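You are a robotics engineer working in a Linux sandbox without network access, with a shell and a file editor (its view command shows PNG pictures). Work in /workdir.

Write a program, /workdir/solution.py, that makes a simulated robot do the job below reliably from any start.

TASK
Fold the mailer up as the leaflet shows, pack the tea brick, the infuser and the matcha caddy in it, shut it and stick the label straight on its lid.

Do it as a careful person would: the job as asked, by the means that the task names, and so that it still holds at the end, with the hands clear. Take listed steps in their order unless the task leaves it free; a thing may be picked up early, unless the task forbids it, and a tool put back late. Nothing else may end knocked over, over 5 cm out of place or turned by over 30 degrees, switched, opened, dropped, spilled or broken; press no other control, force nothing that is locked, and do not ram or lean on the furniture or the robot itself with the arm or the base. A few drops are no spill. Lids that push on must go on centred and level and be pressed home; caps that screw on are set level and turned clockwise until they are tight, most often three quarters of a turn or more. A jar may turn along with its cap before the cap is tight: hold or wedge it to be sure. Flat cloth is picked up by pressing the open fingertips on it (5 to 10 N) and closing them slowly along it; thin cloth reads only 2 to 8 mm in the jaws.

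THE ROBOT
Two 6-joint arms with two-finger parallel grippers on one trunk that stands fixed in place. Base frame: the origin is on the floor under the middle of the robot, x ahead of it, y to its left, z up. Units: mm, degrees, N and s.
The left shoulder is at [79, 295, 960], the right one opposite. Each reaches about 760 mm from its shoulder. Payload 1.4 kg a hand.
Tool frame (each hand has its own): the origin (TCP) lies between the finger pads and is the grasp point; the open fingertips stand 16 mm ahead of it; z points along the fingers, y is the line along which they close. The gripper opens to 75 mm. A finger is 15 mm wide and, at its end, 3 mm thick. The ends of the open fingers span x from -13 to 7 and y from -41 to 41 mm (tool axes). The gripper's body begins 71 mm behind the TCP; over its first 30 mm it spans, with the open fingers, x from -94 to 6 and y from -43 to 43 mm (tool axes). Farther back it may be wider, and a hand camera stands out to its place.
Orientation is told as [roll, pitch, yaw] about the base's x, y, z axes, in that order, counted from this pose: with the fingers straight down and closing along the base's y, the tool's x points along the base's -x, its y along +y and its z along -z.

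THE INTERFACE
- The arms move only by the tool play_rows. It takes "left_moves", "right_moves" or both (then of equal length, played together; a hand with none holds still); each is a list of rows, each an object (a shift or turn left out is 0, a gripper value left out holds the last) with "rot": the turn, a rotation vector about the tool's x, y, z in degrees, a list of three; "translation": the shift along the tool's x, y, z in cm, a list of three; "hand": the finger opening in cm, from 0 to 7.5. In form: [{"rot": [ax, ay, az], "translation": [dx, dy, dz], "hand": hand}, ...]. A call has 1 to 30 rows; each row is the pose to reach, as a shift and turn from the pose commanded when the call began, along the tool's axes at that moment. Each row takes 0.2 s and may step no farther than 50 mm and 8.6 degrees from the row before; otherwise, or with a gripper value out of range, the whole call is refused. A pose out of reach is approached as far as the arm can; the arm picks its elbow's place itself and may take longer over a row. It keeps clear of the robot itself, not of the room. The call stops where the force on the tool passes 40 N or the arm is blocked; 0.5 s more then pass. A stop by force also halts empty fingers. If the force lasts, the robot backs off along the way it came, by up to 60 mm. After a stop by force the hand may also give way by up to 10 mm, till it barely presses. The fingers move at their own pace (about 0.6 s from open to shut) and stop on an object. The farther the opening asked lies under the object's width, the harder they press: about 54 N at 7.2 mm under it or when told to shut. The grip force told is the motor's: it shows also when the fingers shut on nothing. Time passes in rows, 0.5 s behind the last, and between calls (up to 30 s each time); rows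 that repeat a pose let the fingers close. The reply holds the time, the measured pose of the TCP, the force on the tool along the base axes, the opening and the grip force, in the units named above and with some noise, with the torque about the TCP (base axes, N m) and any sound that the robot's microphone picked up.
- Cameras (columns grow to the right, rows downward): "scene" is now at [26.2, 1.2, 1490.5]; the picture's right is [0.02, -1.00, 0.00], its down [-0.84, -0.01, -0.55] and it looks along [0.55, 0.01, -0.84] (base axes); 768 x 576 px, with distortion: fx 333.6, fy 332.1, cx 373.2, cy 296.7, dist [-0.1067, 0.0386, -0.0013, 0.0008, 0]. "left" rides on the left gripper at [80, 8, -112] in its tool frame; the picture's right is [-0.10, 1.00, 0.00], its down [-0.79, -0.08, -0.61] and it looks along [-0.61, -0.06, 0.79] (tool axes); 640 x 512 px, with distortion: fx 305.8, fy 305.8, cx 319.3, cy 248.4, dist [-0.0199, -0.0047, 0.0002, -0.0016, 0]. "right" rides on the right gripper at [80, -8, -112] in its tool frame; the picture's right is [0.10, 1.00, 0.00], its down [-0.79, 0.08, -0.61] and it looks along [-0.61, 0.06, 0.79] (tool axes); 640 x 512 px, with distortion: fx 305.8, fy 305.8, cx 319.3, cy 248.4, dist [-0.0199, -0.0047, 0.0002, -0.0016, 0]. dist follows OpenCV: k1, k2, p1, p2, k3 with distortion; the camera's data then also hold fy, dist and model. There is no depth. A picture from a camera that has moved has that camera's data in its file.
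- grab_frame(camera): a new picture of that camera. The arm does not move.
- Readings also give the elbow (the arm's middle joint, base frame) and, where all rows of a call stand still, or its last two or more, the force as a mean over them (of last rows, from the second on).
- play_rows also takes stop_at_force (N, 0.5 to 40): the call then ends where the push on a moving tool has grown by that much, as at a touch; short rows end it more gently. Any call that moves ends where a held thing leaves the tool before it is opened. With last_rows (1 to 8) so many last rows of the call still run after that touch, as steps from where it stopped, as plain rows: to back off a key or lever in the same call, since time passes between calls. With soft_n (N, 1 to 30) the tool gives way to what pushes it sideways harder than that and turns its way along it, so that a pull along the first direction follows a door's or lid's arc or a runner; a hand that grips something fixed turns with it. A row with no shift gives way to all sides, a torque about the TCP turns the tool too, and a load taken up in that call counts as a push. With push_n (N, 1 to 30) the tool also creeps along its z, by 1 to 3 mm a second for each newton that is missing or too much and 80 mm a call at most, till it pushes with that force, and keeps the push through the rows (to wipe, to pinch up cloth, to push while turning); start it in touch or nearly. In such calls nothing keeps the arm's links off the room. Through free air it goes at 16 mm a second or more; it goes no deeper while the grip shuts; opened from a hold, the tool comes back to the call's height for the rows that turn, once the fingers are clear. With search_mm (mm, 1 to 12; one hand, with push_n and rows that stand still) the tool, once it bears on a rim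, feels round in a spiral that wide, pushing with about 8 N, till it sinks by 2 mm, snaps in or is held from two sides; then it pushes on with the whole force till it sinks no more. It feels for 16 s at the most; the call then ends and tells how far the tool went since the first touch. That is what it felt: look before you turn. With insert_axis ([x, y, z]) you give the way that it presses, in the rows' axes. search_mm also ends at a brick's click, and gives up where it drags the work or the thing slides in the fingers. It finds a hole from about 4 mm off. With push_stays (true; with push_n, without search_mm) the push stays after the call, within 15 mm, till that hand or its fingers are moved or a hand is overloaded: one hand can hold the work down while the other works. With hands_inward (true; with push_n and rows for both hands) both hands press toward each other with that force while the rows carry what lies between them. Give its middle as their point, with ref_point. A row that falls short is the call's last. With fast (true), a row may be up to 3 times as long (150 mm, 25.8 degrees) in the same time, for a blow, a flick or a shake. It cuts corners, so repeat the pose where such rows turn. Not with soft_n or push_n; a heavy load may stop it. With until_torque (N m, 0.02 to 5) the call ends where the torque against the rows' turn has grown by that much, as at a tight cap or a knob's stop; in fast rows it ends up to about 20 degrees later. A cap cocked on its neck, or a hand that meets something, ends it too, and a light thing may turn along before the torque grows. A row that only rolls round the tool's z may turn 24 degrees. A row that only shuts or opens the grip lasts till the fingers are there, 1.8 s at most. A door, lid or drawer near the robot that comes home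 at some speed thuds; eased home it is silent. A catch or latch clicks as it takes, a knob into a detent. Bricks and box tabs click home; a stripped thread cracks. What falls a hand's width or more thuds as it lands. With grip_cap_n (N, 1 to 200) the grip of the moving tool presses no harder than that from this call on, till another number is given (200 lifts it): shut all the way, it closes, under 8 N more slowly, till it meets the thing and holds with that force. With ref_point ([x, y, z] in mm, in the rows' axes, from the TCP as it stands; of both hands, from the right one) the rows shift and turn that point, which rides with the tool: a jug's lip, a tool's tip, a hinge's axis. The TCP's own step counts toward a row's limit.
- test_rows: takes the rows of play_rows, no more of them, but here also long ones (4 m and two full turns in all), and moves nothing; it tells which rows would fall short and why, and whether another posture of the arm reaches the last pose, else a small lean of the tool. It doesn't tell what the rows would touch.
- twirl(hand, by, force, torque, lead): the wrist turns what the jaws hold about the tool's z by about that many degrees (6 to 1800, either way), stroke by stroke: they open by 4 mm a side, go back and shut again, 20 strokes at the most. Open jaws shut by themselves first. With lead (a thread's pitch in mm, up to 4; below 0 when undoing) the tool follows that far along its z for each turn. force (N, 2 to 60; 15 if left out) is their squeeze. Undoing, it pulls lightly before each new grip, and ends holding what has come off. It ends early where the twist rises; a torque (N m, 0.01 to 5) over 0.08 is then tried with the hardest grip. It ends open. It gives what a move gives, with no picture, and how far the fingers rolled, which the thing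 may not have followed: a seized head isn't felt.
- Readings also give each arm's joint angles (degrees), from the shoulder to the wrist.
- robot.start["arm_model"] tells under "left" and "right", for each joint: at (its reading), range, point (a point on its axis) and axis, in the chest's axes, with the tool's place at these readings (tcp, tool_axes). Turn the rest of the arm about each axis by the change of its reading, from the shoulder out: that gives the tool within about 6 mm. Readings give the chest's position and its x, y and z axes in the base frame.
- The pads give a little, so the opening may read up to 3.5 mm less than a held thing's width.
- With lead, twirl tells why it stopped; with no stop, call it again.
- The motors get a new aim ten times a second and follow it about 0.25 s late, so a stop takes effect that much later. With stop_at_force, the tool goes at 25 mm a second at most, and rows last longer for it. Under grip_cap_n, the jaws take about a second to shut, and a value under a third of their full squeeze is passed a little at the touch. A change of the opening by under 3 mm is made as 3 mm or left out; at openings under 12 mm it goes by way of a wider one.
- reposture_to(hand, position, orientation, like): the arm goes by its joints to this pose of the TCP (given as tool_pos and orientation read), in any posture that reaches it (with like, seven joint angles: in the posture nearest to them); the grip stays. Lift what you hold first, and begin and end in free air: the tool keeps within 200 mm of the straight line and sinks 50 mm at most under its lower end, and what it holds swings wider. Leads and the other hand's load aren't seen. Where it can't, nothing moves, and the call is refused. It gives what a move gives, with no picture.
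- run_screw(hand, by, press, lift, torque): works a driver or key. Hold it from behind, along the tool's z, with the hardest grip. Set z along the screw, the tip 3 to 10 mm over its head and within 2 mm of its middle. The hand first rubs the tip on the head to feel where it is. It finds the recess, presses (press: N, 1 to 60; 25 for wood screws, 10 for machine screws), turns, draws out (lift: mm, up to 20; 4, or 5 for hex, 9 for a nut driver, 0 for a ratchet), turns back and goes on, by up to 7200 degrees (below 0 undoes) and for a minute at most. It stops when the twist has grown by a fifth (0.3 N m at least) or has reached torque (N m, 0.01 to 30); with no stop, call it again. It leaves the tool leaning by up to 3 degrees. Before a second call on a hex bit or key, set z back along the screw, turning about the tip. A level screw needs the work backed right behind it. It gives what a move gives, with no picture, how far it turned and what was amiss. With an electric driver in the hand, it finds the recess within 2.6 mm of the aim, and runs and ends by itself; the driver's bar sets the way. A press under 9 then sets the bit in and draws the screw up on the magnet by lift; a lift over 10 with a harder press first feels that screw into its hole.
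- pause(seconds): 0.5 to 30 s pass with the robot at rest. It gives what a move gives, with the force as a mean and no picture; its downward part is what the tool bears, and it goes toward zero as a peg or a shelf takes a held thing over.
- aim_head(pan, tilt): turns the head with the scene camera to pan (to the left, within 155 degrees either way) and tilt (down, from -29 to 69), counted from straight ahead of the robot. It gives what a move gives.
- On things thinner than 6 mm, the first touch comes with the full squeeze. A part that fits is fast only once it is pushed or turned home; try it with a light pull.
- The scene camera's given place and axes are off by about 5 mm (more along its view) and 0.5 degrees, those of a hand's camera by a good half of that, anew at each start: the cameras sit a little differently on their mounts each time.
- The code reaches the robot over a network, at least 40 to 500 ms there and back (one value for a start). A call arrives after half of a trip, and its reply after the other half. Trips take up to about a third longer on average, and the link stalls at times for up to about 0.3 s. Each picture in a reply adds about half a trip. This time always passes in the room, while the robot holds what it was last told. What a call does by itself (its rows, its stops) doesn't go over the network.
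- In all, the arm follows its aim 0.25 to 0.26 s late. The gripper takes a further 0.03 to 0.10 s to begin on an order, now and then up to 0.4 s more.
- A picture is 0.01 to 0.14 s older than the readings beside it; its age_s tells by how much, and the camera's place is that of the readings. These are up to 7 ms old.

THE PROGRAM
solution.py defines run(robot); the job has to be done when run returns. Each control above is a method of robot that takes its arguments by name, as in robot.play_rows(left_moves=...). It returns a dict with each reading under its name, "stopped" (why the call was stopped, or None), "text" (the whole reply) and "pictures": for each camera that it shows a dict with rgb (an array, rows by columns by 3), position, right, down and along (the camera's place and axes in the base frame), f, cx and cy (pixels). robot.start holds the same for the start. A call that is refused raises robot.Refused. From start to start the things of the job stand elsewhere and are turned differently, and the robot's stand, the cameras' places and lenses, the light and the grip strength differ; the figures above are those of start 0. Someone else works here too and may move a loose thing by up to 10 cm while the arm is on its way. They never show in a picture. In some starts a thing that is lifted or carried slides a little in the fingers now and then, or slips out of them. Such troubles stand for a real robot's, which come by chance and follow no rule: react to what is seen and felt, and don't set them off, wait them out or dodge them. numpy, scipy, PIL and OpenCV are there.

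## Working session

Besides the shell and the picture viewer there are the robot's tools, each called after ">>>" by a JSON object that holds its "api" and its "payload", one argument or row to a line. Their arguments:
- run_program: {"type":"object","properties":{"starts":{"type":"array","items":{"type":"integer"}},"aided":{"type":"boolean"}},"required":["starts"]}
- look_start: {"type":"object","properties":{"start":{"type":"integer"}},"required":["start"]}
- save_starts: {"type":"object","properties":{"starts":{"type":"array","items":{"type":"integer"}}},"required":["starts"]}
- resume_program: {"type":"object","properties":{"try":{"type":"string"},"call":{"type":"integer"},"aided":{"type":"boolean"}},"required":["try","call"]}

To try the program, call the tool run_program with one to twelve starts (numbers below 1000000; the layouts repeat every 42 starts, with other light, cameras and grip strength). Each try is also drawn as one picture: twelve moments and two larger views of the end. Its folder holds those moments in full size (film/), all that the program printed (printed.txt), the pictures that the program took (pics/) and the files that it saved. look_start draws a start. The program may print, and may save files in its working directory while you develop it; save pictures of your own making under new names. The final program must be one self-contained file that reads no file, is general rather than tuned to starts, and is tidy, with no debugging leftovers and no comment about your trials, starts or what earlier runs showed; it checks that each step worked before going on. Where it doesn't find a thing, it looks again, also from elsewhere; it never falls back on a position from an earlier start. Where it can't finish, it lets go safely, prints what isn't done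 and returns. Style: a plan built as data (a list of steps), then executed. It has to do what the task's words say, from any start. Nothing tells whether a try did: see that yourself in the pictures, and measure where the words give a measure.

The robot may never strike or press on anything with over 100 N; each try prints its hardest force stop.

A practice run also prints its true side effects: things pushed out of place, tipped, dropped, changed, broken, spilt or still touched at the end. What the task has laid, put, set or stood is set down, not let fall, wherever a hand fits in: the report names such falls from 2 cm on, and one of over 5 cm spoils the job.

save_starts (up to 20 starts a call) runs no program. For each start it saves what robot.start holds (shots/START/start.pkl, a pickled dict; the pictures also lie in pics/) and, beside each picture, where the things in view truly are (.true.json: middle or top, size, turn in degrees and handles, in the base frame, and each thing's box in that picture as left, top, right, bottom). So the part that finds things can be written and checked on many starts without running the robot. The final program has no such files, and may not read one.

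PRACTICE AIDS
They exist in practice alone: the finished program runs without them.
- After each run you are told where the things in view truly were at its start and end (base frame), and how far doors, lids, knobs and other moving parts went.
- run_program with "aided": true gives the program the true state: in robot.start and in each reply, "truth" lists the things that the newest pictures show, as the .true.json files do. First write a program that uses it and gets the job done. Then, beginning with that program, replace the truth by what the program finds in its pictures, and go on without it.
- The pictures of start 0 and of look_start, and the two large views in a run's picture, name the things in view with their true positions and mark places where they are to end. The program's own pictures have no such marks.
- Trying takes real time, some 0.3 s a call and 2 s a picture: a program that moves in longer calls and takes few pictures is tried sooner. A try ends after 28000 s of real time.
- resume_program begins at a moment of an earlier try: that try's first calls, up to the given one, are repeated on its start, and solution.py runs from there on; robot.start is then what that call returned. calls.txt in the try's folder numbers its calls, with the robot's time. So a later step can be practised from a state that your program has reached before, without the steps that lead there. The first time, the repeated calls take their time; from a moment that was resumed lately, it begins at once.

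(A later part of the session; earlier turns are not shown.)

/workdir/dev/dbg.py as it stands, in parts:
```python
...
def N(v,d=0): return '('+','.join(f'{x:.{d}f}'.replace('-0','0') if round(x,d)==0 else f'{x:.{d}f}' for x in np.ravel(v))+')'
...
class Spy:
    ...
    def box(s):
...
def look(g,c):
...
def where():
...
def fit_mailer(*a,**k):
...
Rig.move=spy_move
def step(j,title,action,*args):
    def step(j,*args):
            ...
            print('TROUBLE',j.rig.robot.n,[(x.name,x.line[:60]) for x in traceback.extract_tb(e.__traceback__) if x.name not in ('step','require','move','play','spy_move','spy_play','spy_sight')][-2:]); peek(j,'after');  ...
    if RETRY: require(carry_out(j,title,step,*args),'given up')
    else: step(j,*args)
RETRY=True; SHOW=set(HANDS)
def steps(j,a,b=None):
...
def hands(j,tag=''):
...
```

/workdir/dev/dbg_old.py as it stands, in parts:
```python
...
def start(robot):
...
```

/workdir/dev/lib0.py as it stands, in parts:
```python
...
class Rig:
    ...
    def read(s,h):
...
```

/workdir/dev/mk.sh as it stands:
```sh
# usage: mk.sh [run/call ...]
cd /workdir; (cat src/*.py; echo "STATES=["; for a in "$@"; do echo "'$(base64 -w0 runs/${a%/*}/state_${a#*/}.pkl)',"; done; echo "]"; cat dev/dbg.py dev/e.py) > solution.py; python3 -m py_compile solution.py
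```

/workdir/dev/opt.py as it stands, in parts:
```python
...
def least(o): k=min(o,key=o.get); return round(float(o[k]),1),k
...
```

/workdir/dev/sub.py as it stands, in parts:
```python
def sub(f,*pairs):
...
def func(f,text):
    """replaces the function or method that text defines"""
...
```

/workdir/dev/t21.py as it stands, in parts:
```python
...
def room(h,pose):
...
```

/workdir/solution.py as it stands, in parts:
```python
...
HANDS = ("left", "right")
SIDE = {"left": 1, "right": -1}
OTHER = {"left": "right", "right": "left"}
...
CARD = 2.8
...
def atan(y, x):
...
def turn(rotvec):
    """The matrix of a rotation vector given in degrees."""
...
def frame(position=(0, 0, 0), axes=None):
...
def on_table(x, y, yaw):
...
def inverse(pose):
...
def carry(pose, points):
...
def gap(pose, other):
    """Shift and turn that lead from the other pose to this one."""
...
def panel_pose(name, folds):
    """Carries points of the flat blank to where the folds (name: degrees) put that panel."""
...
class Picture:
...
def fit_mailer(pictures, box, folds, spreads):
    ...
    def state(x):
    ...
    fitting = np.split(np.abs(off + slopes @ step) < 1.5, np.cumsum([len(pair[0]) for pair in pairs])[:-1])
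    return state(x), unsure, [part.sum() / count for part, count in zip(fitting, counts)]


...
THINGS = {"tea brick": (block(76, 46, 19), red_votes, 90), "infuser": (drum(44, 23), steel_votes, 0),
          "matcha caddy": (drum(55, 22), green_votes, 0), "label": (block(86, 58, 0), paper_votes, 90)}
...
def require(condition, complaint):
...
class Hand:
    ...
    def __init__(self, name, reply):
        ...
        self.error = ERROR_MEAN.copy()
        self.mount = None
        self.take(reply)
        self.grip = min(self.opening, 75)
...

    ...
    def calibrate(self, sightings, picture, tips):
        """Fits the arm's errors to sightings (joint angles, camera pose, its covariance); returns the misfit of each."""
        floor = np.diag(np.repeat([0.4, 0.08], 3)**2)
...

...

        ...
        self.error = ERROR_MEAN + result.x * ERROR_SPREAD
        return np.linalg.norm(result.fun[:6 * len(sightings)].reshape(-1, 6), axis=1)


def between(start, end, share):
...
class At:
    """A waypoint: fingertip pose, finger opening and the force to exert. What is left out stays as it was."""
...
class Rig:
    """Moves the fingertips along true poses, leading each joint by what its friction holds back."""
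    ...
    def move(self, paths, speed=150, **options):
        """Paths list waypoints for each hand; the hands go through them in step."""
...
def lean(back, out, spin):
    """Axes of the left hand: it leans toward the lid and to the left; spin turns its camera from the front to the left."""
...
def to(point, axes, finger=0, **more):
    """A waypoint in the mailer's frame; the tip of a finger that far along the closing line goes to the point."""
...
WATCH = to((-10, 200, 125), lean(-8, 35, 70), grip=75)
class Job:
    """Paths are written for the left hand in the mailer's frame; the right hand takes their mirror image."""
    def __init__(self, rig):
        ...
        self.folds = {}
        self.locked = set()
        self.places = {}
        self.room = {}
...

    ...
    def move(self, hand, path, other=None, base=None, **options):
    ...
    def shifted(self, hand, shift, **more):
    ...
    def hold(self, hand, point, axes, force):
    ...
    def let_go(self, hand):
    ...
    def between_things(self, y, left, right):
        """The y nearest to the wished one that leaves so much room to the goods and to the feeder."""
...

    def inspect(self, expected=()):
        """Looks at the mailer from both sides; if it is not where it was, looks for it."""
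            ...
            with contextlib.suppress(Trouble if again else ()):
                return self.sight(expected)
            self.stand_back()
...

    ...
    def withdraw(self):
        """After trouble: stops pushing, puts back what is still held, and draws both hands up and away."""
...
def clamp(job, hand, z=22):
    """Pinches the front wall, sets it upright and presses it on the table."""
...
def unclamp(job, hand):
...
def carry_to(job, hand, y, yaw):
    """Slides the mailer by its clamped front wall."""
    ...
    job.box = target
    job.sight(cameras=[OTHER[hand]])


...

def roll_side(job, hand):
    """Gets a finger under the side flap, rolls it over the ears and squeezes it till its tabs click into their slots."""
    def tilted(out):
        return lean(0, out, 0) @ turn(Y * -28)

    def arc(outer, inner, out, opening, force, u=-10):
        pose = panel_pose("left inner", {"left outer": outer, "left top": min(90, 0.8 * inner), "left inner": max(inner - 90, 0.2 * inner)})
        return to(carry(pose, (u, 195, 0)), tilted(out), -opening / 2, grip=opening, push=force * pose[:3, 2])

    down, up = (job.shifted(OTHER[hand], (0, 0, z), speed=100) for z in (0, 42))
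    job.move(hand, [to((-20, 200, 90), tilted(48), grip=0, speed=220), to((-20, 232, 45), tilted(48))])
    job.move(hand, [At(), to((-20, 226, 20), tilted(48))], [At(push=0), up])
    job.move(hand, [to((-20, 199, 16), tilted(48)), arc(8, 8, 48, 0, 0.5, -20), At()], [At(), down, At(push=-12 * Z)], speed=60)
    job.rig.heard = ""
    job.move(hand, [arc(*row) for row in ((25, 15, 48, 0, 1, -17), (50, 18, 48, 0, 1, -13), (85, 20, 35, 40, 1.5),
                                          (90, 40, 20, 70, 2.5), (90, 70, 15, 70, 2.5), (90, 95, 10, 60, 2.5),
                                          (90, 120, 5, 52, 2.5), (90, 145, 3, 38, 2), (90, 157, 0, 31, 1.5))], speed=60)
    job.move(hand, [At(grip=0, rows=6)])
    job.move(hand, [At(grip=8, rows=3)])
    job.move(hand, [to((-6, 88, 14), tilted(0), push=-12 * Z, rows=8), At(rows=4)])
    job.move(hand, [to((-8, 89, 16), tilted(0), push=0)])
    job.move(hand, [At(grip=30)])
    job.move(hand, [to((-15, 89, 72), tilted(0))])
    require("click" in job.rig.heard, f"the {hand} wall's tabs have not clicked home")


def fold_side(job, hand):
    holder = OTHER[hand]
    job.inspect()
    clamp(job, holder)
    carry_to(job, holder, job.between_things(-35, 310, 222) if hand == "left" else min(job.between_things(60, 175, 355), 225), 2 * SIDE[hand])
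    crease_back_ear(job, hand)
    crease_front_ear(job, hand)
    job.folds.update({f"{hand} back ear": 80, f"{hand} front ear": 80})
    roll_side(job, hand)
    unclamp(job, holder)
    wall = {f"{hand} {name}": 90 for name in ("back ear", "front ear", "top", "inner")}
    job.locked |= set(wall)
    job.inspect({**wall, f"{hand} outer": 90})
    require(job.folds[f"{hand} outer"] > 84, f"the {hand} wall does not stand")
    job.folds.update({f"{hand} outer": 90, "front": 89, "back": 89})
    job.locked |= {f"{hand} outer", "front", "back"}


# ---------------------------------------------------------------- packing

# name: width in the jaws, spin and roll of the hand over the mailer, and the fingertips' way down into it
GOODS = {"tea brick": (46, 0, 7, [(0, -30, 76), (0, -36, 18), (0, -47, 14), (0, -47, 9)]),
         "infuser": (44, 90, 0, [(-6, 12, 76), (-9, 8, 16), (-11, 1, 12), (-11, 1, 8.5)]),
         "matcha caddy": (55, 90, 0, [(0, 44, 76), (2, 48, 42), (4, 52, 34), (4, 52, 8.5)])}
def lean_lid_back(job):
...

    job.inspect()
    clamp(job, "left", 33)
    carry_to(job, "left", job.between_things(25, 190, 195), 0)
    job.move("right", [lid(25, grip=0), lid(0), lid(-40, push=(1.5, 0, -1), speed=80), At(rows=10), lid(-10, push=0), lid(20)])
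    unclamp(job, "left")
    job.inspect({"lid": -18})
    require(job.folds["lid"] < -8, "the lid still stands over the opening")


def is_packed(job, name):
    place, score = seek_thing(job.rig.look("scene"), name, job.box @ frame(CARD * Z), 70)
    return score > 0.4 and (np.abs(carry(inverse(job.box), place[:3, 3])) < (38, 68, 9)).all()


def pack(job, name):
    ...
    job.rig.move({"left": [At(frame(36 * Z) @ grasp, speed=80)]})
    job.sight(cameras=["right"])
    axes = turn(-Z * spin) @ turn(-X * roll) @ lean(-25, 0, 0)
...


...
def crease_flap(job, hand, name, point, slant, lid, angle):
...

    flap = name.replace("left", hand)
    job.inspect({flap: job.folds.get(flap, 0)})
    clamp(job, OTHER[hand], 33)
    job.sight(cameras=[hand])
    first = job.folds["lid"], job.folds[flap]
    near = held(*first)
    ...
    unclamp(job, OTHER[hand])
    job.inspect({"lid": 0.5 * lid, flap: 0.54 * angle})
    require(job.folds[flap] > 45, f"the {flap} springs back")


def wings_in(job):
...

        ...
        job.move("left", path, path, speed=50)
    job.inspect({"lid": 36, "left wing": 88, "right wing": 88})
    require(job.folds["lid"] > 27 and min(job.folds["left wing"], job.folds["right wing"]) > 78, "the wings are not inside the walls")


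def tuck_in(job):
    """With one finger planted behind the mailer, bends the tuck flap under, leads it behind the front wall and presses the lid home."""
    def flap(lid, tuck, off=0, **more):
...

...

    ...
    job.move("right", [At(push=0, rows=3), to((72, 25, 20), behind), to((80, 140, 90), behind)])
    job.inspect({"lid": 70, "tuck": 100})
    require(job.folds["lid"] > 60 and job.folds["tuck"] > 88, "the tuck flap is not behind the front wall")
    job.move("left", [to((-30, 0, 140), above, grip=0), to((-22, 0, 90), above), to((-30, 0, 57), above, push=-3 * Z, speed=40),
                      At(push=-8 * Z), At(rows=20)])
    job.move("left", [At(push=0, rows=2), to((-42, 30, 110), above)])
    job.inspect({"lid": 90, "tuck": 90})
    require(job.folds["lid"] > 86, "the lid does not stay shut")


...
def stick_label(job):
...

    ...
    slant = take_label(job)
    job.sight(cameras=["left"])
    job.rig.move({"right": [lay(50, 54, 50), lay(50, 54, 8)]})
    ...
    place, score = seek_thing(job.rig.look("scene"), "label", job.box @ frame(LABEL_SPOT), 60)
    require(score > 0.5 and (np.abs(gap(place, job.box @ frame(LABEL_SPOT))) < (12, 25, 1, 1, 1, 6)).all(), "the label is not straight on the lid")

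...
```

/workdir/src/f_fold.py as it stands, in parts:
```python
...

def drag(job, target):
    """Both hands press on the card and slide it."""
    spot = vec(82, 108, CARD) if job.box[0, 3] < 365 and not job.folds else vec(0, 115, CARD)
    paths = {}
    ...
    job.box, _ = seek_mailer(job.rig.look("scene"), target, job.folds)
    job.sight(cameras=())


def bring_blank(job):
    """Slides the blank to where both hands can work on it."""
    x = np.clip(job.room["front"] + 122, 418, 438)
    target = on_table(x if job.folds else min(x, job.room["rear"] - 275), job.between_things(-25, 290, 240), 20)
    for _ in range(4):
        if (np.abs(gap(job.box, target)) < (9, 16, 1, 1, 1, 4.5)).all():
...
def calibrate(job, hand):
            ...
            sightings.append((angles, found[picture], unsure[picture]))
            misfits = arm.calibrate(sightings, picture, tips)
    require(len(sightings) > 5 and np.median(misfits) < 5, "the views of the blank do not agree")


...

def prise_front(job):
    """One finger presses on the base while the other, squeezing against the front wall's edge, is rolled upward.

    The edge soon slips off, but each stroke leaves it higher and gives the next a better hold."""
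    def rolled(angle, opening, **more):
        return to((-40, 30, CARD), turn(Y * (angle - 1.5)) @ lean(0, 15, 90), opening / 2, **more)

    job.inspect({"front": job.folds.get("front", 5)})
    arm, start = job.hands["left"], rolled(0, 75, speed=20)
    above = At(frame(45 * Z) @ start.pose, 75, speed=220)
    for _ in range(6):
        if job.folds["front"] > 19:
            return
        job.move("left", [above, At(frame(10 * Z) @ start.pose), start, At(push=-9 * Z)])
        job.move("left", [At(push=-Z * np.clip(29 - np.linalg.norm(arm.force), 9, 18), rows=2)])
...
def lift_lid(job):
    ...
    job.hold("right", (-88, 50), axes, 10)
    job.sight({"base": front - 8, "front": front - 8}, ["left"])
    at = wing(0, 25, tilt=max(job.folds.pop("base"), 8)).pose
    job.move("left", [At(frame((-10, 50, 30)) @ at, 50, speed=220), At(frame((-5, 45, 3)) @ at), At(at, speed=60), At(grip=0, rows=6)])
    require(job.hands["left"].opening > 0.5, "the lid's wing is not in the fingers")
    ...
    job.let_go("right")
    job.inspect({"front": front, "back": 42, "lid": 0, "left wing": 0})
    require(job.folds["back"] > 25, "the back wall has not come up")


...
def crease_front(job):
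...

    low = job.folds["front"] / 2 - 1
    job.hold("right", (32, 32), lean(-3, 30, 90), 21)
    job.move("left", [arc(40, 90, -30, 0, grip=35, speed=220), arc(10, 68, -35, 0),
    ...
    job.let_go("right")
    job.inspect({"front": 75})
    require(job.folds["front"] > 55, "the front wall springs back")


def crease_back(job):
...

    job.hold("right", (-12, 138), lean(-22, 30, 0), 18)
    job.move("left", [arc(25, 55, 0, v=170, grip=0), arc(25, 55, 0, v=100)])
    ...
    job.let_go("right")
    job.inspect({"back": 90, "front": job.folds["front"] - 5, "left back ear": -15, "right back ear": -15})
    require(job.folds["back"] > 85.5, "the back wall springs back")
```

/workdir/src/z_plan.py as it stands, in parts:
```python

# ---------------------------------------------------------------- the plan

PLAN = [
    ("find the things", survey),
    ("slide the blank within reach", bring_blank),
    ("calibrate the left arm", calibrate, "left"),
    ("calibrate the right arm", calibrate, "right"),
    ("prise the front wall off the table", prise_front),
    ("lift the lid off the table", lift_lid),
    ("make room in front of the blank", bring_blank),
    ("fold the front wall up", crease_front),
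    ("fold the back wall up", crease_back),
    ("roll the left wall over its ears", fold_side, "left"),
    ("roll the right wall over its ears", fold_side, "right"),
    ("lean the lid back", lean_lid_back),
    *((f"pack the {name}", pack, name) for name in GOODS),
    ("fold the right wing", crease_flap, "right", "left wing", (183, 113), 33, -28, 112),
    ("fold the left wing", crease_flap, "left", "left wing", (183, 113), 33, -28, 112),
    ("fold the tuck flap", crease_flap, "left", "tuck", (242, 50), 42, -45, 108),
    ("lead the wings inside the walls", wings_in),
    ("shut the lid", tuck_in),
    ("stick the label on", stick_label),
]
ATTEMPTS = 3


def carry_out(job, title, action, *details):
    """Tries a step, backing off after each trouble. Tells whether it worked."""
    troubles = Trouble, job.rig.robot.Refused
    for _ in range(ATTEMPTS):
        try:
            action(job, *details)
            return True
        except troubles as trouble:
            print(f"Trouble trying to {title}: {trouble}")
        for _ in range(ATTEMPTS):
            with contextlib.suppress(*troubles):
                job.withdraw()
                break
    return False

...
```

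```bash
cd /workdir && python3 - <<'EOF'
exec(open('/workdir/dev/sub.py').read())
sub('bb_fit','return state(x), unsure,','return {**state(x), "support": sum(map(np.sum, fitting))}, unsure,')
sub('e_job','        self.locked = set()\n','        self.expected = {}\n        self.locked = set()\n',
 'def inspect(self, expected=()):','def inspect(self):','return self.sight(expected)','return self.sight()')
func('e_job','''
    def sight(self, cameras=HANDS):
        """Measures where the mailer lies and how its creases stand: as expected, as they were, or in between."""
        pictures = [self.rig.look(camera) for camera in ("scene", *cameras)]
        before = {**dict.fromkeys(self.expected, 0), **self.folds}
        spreads = {"box": (15, 15, 6), **{name: 12 for name in before if name not in self.locked}}
        spreads.update({picture: (1, 1, 1, 0.25, 0.25, 0.25) for picture in pictures})
        fits = []
        for share in (1, 0.5, 0) if self.expected else (0,):
            folds = {name: angle + share * (self.expected.get(name, angle) - angle) for name, angle in before.items()}
            found, _, shares = fit_mailer(pictures, self.box, folds, spreads)
            fits.append((found["support"] * (1 + 0.02 * share), np.mean(shares), found))
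        _, fitting, found = max(fits, key=lambda fit: fit[0])
        require(fitting > 0.5, "the mailer does not look as it should")
        self.box, self.folds, self.expected = found["box"], {name: found[name] for name in before}, {}
''')
s=open('/workdir/src/f_fold.py').read().replace('sight(cameras=())','sight(())'); open('/workdir/src/f_fold.py','w').write(s)
sub('f_fold','''def drag(job, target):
    """Both hands press on the card and slide it."""
''','''def is_surveyed(job):
    return bool(job.room)


def work_place(job):
    x = np.clip(job.room["front"] + 122, 422, 438)
    return on_table(x if job.folds else min(x, job.room["rear"] - 275), job.between_things(-25, 290, 240), 20)


def is_in_reach(job):
    return (np.abs(gap(job.box, work_place(job))) < (9, 16, 1, 1, 1, 4.5)).all()


def slide_blank(job):
    """Both hands press on the card and slide it to where they can work on it."""
    if is_in_reach(job):
        return
    target = work_place(job)
''','''    require(len(sightings) > 5 and np.median(misfits) < 5, "the views of the blank do not agree")
''','''

def is_calibrated(job, hand):
    misfits = job.hands[hand].misfits
    return len(misfits) > 5 and np.median(misfits) < 5
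''','misfits = arm.calibrate(','arm.calibrate(',
'''    job.sight({"base": front - 8, "front": front - 8}, ["left"])
    at = wing(0, 25, tilt=max(job.folds.pop("base"), 8)).pose
''','''    job.expected = {"base": front - 6, "front": front - 6}
    job.sight(["left"])
    at = wing(0, 25, tilt=max(job.folds.pop("base"), 8)).pose
    job.expected = {"back": 42, "lid": 0, "left wing": 8}
''','''    job.inspect({"front": front, "back": 42, "lid": 0, "left wing": 0})
    require(job.folds["back"] > 25, "the back wall has not come up")
''','','''    job.inspect({"front": 75})
    require(job.folds["front"] > 55, "the front wall springs back")
''','','''    low = job.folds["front"] / 2 - 1
''','''    low, job.expected = job.folds["front"] / 2 - 1, {"front": 78}
''','''    job.inspect({"back": 90, "front": job.folds["front"] - 5, "left back ear": -15, "right back ear": -15})
    require(job.folds["back"] > 85.5, "the back wall springs back")
''','','''    job.hold("right", (-12, 138)''','''    job.expected = {"back": 95, "front": 66, "left back ear": -30, "right back ear": -30}
    job.hold("right", (-12, 138)''')
func('f_fold','def bring_blank(job):\n    pass'); sub('f_fold','def bring_blank(job):\n    pass\n\n\n','')
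sub('c_rig','''; returns the misfit of each."""''','''."""''','        return np.linalg.norm(result.fun[','        self.misfits = np.linalg.norm(result.fun[','        self.mount = None\n','        self.misfits = []\n        self.mount = None\n')
func('f_fold','''
def prise_front(job):
    """One finger presses on the base while the other, squeezing against the front wall's edge, is rolled upward."""
    def rolled(angle, opening, **more):
        return to((-38, 30, CARD), turn(Y * (angle - 1.5)) @ lean(0, 15, 90), opening / 2, **more)

    arm, start, job.expected = job.hands["left"], rolled(0, 75, speed=20), {"front": 24}
    job.move("left", [At(frame(60 * Z) @ start.pose, 75, speed=220), At(frame(10 * Z) @ start.pose), start, At(push=-16 * Z)])
    job.move("left", [At(push=-Z * np.clip(41 - np.linalg.norm(arm.force), 14, 24), rows=2)])
    job.move("left", [rolled(0, 69, grip=52, rows=6)], grip_cap_n=14)
    job.move("left", [rolled(12, 67, rows=3), At(rows=5), rolled(24, 65, rows=3), At(rows=8), rolled(38, 60, rows=4), At(rows=15)])
    job.move("left", [rolled(12, 60, push=-4 * Z), At(push=0), At(grip=75, rows=3)], grip_cap_n=200)
    job.let_go("left")
''')
sub('f_fold','''rolled(38, 60, rows=4), At(rows=15)])
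    job.move("left", [rolled(12, 60, push=-4 * Z), At(push=0), At(grip=75, rows=3)], grip_cap_n=200)''','''rolled(38, 60, rows=4), At(rows=15),
                      rolled(18, 62, push=-8 * Z)])
    job.move("left", [At(grip=75, push=0, rows=3)], grip_cap_n=200)''')
sub('g_sides','sight(cameras=[OTHER[hand]])','sight([OTHER[hand]])')
func('g_sides','''
def roll_side(job, hand):
    """Gets a finger under the side flap, rolls it over the ears and squeezes it till its tabs click into their slots."""
    def tilted(out):
        return lean(0, out, 0) @ turn(Y * -28)

    def arc(outer, inner, out, opening, force, u=-10):
        pose = panel_pose("left inner", {"left outer": outer, "left top": min(90, 0.8 * inner), "left inner": max(inner - 90, 0.2 * inner)})
        return to(carry(pose, (u, 195, 0)), tilted(out), -opening / 2, grip=opening, push=force * pose[:3, 2])

    job.expected, job.rig.heard = {f"{hand} outer": 52, f"{hand} top": 50, f"{hand} inner": 65}, ""
    if job.folds.get(f"{hand} top", 0) + job.folds.get(f"{hand} inner", 0) > 70:
        path = [to((-12, v, z), tilted(5), grip=75, speed=120) for v, z in ((108, 100), (104, 30), (62, 30))]
    else:
        down, up = (job.shifted(OTHER[hand], (0, 0, z), speed=100) for z in (0, 42))
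        job.move(hand, [to((-20, 200, 90), tilted(48), grip=0, speed=220), to((-20, 232, 45), tilted(48))])
        job.move(hand, [At(), to((-20, 226, 20), tilted(48))], [At(push=0), up])
        job.move(hand, [to((-20, 199, 16), tilted(48)), arc(8, 8, 48, 0, 0.5, -20), At()], [At(), down, At(push=-12 * Z)], speed=60)
        path = [arc(25, 15, 48, 0, 1, -17), arc(50, 18, 48, 0, 1, -13), arc(85, 20, 35, 40, 1.5), arc(90, 40, 20, 70, 2.5),
                arc(90, 70, 15, 70, 2.5), arc(90, 95, 10, 60, 2.5)]
    job.move(hand, path + [arc(90, 120, 5, 52, 2.5), arc(90, 145, 3, 38, 2), arc(90, 157, 0, 31, 1.5)], speed=60)
    job.move(hand, [to((-6, 87, 21), tilted(0), grip=0, push=0, rows=9)])
    for squeeze, z in ((8, 16), (12, 11), (16, 7)):
        if "click" not in job.rig.heard:
            job.move(hand, [to((-3, 89, z), tilted(0), push=-(squeeze + 3) * Z, rows=5), At(rows=2)], grip_cap_n=squeeze)
    if "click" in job.rig.heard:
        wall = {f"{hand} {name}": 90 for name in ("back ear", "front ear", "top", "inner")}
        job.locked |= {*wall, "front", "back"}
        job.folds, job.expected = {**job.folds, **wall, f"{hand} outer": 90, "front": 89, "back": 89}, {}
    job.move(hand, [At(push=0)])
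    job.move(hand, [At(grip=30)], grip_cap_n=200)
    job.move(hand, [to((-15, 89, 72), tilted(0))])
''')
func('g_sides','''
def fold_side(job, hand):
    holder, ears = OTHER[hand], {f"{hand} back ear": crease_back_ear, f"{hand} front ear": crease_front_ear}
    clamp(job, holder)
    carry_to(job, holder, job.between_things(-35, 310, 222) if hand == "left" else min(job.between_things(60, 175, 355), 225), 2 * SIDE[hand])
    job.expected = dict.fromkeys(ears, 88)
    for ear, crease in ears.items():
        if job.folds.get(ear, 0) < 75:
            crease(job, hand)
    job.move(hand, [WATCH, At()], speed=220)
    job.sight([hand])
    require(min(job.folds[ear] for ear in ears) > 70, f"the {hand} ears spring back")
    roll_side(job, hand)
    unclamp(job, holder)


def is_locked(job, hand):
    job.inspect()
    return f"{hand} inner" in job.locked and job.folds[f"{hand} outer"] > 82
''')
sub('h_pack','''    job.inspect()
    clamp(job, "left", 33)''','''    clamp(job, "left", 33)''','''    job.move("right", [lid(25''','''    job.expected = {"lid": -18}
    job.move("right", [lid(25''','''    job.inspect({"lid": -18})
    require(job.folds["lid"] < -8, "the lid still stands over the opening")
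''','','''def is_packed(job, name):
''','''def is_packed(job, name):
    job.inspect()
''','sight(cameras=["right"])','sight(["right"])','''    job.inspect()
    require(is_packed(job, name), f"the {name} does not show in the mailer")
''','','''    job.inspect({flap: job.folds.get(flap, 0)})
''','''    job.folds.setdefault(flap, 0)
''','''    job.sight(cameras=[hand])
''','''    job.sight([hand])
    job.expected = {"lid": 0.5 * lid, flap: 0.54 * angle}
''','''    job.inspect({"lid": 0.5 * lid, flap: 0.54 * angle})
    require(job.folds[flap] > 45, f"the {flap} springs back")
''','','''    job.inspect()
    lid = job.folds["lid"]
''','''    lid, job.expected = job.folds["lid"], {"lid": 36, "left wing": 88, "right wing": 88}
''','''    job.inspect({"lid": 36, "left wing": 88, "right wing": 88})
    require(job.folds["lid"] > 27 and min(job.folds["left wing"], job.folds["right wing"]) > 78, "the wings are not inside the walls")
''','','''    job.inspect()
    behind, above, now = lean(-3, 50, 0), lean(-10, 25, 90), (job.folds["lid"], job.folds["tuck"])''','''    behind, now, job.expected = lean(-3, 50, 0), (job.folds["lid"], job.folds["tuck"]), {"lid": 72, "tuck": 100}''',
'''    job.inspect({"lid": 70, "tuck": 100})
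    require(job.folds["lid"] > 60 and job.folds["tuck"] > 88, "the tuck flap is not behind the front wall")
''','''

def press_lid(job):
    above, job.expected = lean(-10, 25, 90), {"lid": 90, "tuck": 90}
''','''    job.inspect({"lid": 90, "tuck": 90})
    require(job.folds["lid"] > 86, "the lid does not stay shut")
''','',', leads it behind the front wall and presses the lid home.',' and leads it behind the front wall.')
sub('i_label','sight(cameras=["left"])','sight(["left"])','''    job.inspect()
''','''

def is_labelled(job):
    job.inspect()
''','''    require(score > 0.5 and (np.abs(gap(place, job.box @ frame(LABEL_SPOT))) < (12, 25, 1, 1, 1, 6)).all(), "the label is not straight on the lid")''','''    return score > 0.5 and (np.abs(gap(place, job.box @ frame(LABEL_SPOT))) < (12, 25, 1, 1, 1, 6)).all()''')
open('/workdir/src/z_plan.py','w').write('''

# ---------------------------------------------------------------- the plan


def folded(least):
    """A check: each of these creases is seen to stand at its angle or beyond."""
    def check(job, *_):
        job.inspect()
        return all(job.folds.get(name, 0) / angle >= 1 for name, angle in least.items())

    return check


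# Each step: what it is for, what does it, what tells that it is done, and the details given to both.
PLAN = [
    ("find the things", survey, is_surveyed),
    ("slide the blank within reach", slide_blank, is_in_reach),
    *((f"calibrate the {hand} arm", calibrate, is_calibrated, hand) for hand in HANDS),
    ("prise the front wall off the table", prise_front, folded({"front": 17})),
    ("lift the lid off the table", lift_lid, folded({"back": 30})),
    ("make room in front of the blank", slide_blank, is_in_reach),
    ("fold the front wall up", crease_front, folded({"front": 60})),
    ("fold the back wall up", crease_back, folded({"back": 87})),
    *((f"roll the {hand} wall over its ears", fold_side, is_locked, hand) for hand in HANDS),
    ("lean the lid back", lean_lid_back, folded({"lid": -10})),
    *((f"pack the {name}", pack, is_packed, name) for name in GOODS),
    *((f"fold the {hand} wing", crease_flap, folded({f"{hand} wing": 48}), hand, "left wing", (183, 113), 33, -28, 112)
      for hand in HANDS[::-1]),
    ("fold the tuck flap", crease_flap, folded({"tuck": 48}), "left", "tuck", (242, 50), 42, -45, 108),
    ("lead the wings inside the walls", wings_in, folded({"lid": 27, "left wing": 78, "right wing": 78})),
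    ("lead the tuck flap behind the front wall", tuck_in, folded({"lid": 60, "tuck": 88})),
    ("press the lid home", press_lid, folded({"lid": 87})),
    ("stick the label on", stick_label, is_labelled),
]
ATTEMPTS = 5


def carry_out(job, title, action, check, *details):
    """Tries a step till its check passes, backing off after each trouble. Tells whether it worked."""
    def guarded(function):
        try:
            return function(job, *details)
        except troubles as trouble:
            print(f"Trouble trying to {title}: {trouble}")
        for _ in range(ATTEMPTS):
            with contextlib.suppress(*troubles):
                return job.withdraw()

    troubles = Trouble, job.rig.robot.Refused
    for _ in range(ATTEMPTS):
        guarded(action)
        if guarded(check):
            return True
    return False


def run(robot):
    job = Job(Rig(robot))
    left_over = list(itertools.dropwhile(lambda step: carry_out(job, *step), PLAN))
    if left_over:
        print("Not done:", "; ".join(title for title, *_ in left_over))
    else:
        print("The mailer is packed, shut and labelled.")
''')
sub('dev/dbg.py','def step(j,title,action,*args):','def step(j,title,action,check,*args):','carry_out(j,title,step,*args)','carry_out(j,title,step,check,*args)','else: step(j,*args)',"else: step(j,*args); require(check(j,*args),'check')",'RETRY=True;','''_seek=seek_thing
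def seek_thing(p,name,*a):
    q,s=_seek(p,name,*a); R=JOB.rig.robot; t=R.fresh.get(name); o=''
    if t and 'mailer' in R.all:
        W=JOB.box@inverse(R.box()); o='d'+N(np.r_[(q[:3,3]-carry(W,t['centre']))[:2],((atan(q[1,0],q[0,0])-t['yaw']+(name!='label')*90)%180-90)*bool(THINGS[name][2])])+' at'+N(np.r_[carry(inverse(R.box()),t['centre']),(t.get('yaw',0)-R.all['mailer']['yaw']+45)%90-45,t.get('tilt',0)])
    if 'survey' not in where(): print(f'  {R.n} seek',name,f'{s:.2f}',o)
    return q,s
RETRY=True;''')
EOF
echo 'ATTEMPTS=3
def go(j): steps(j,0)' > dev/e.py; sh dev/mk.sh; python3 -m pyflakes solution.py 2>&1 | head
```

```text
python3.13: No module named pyflakes
```

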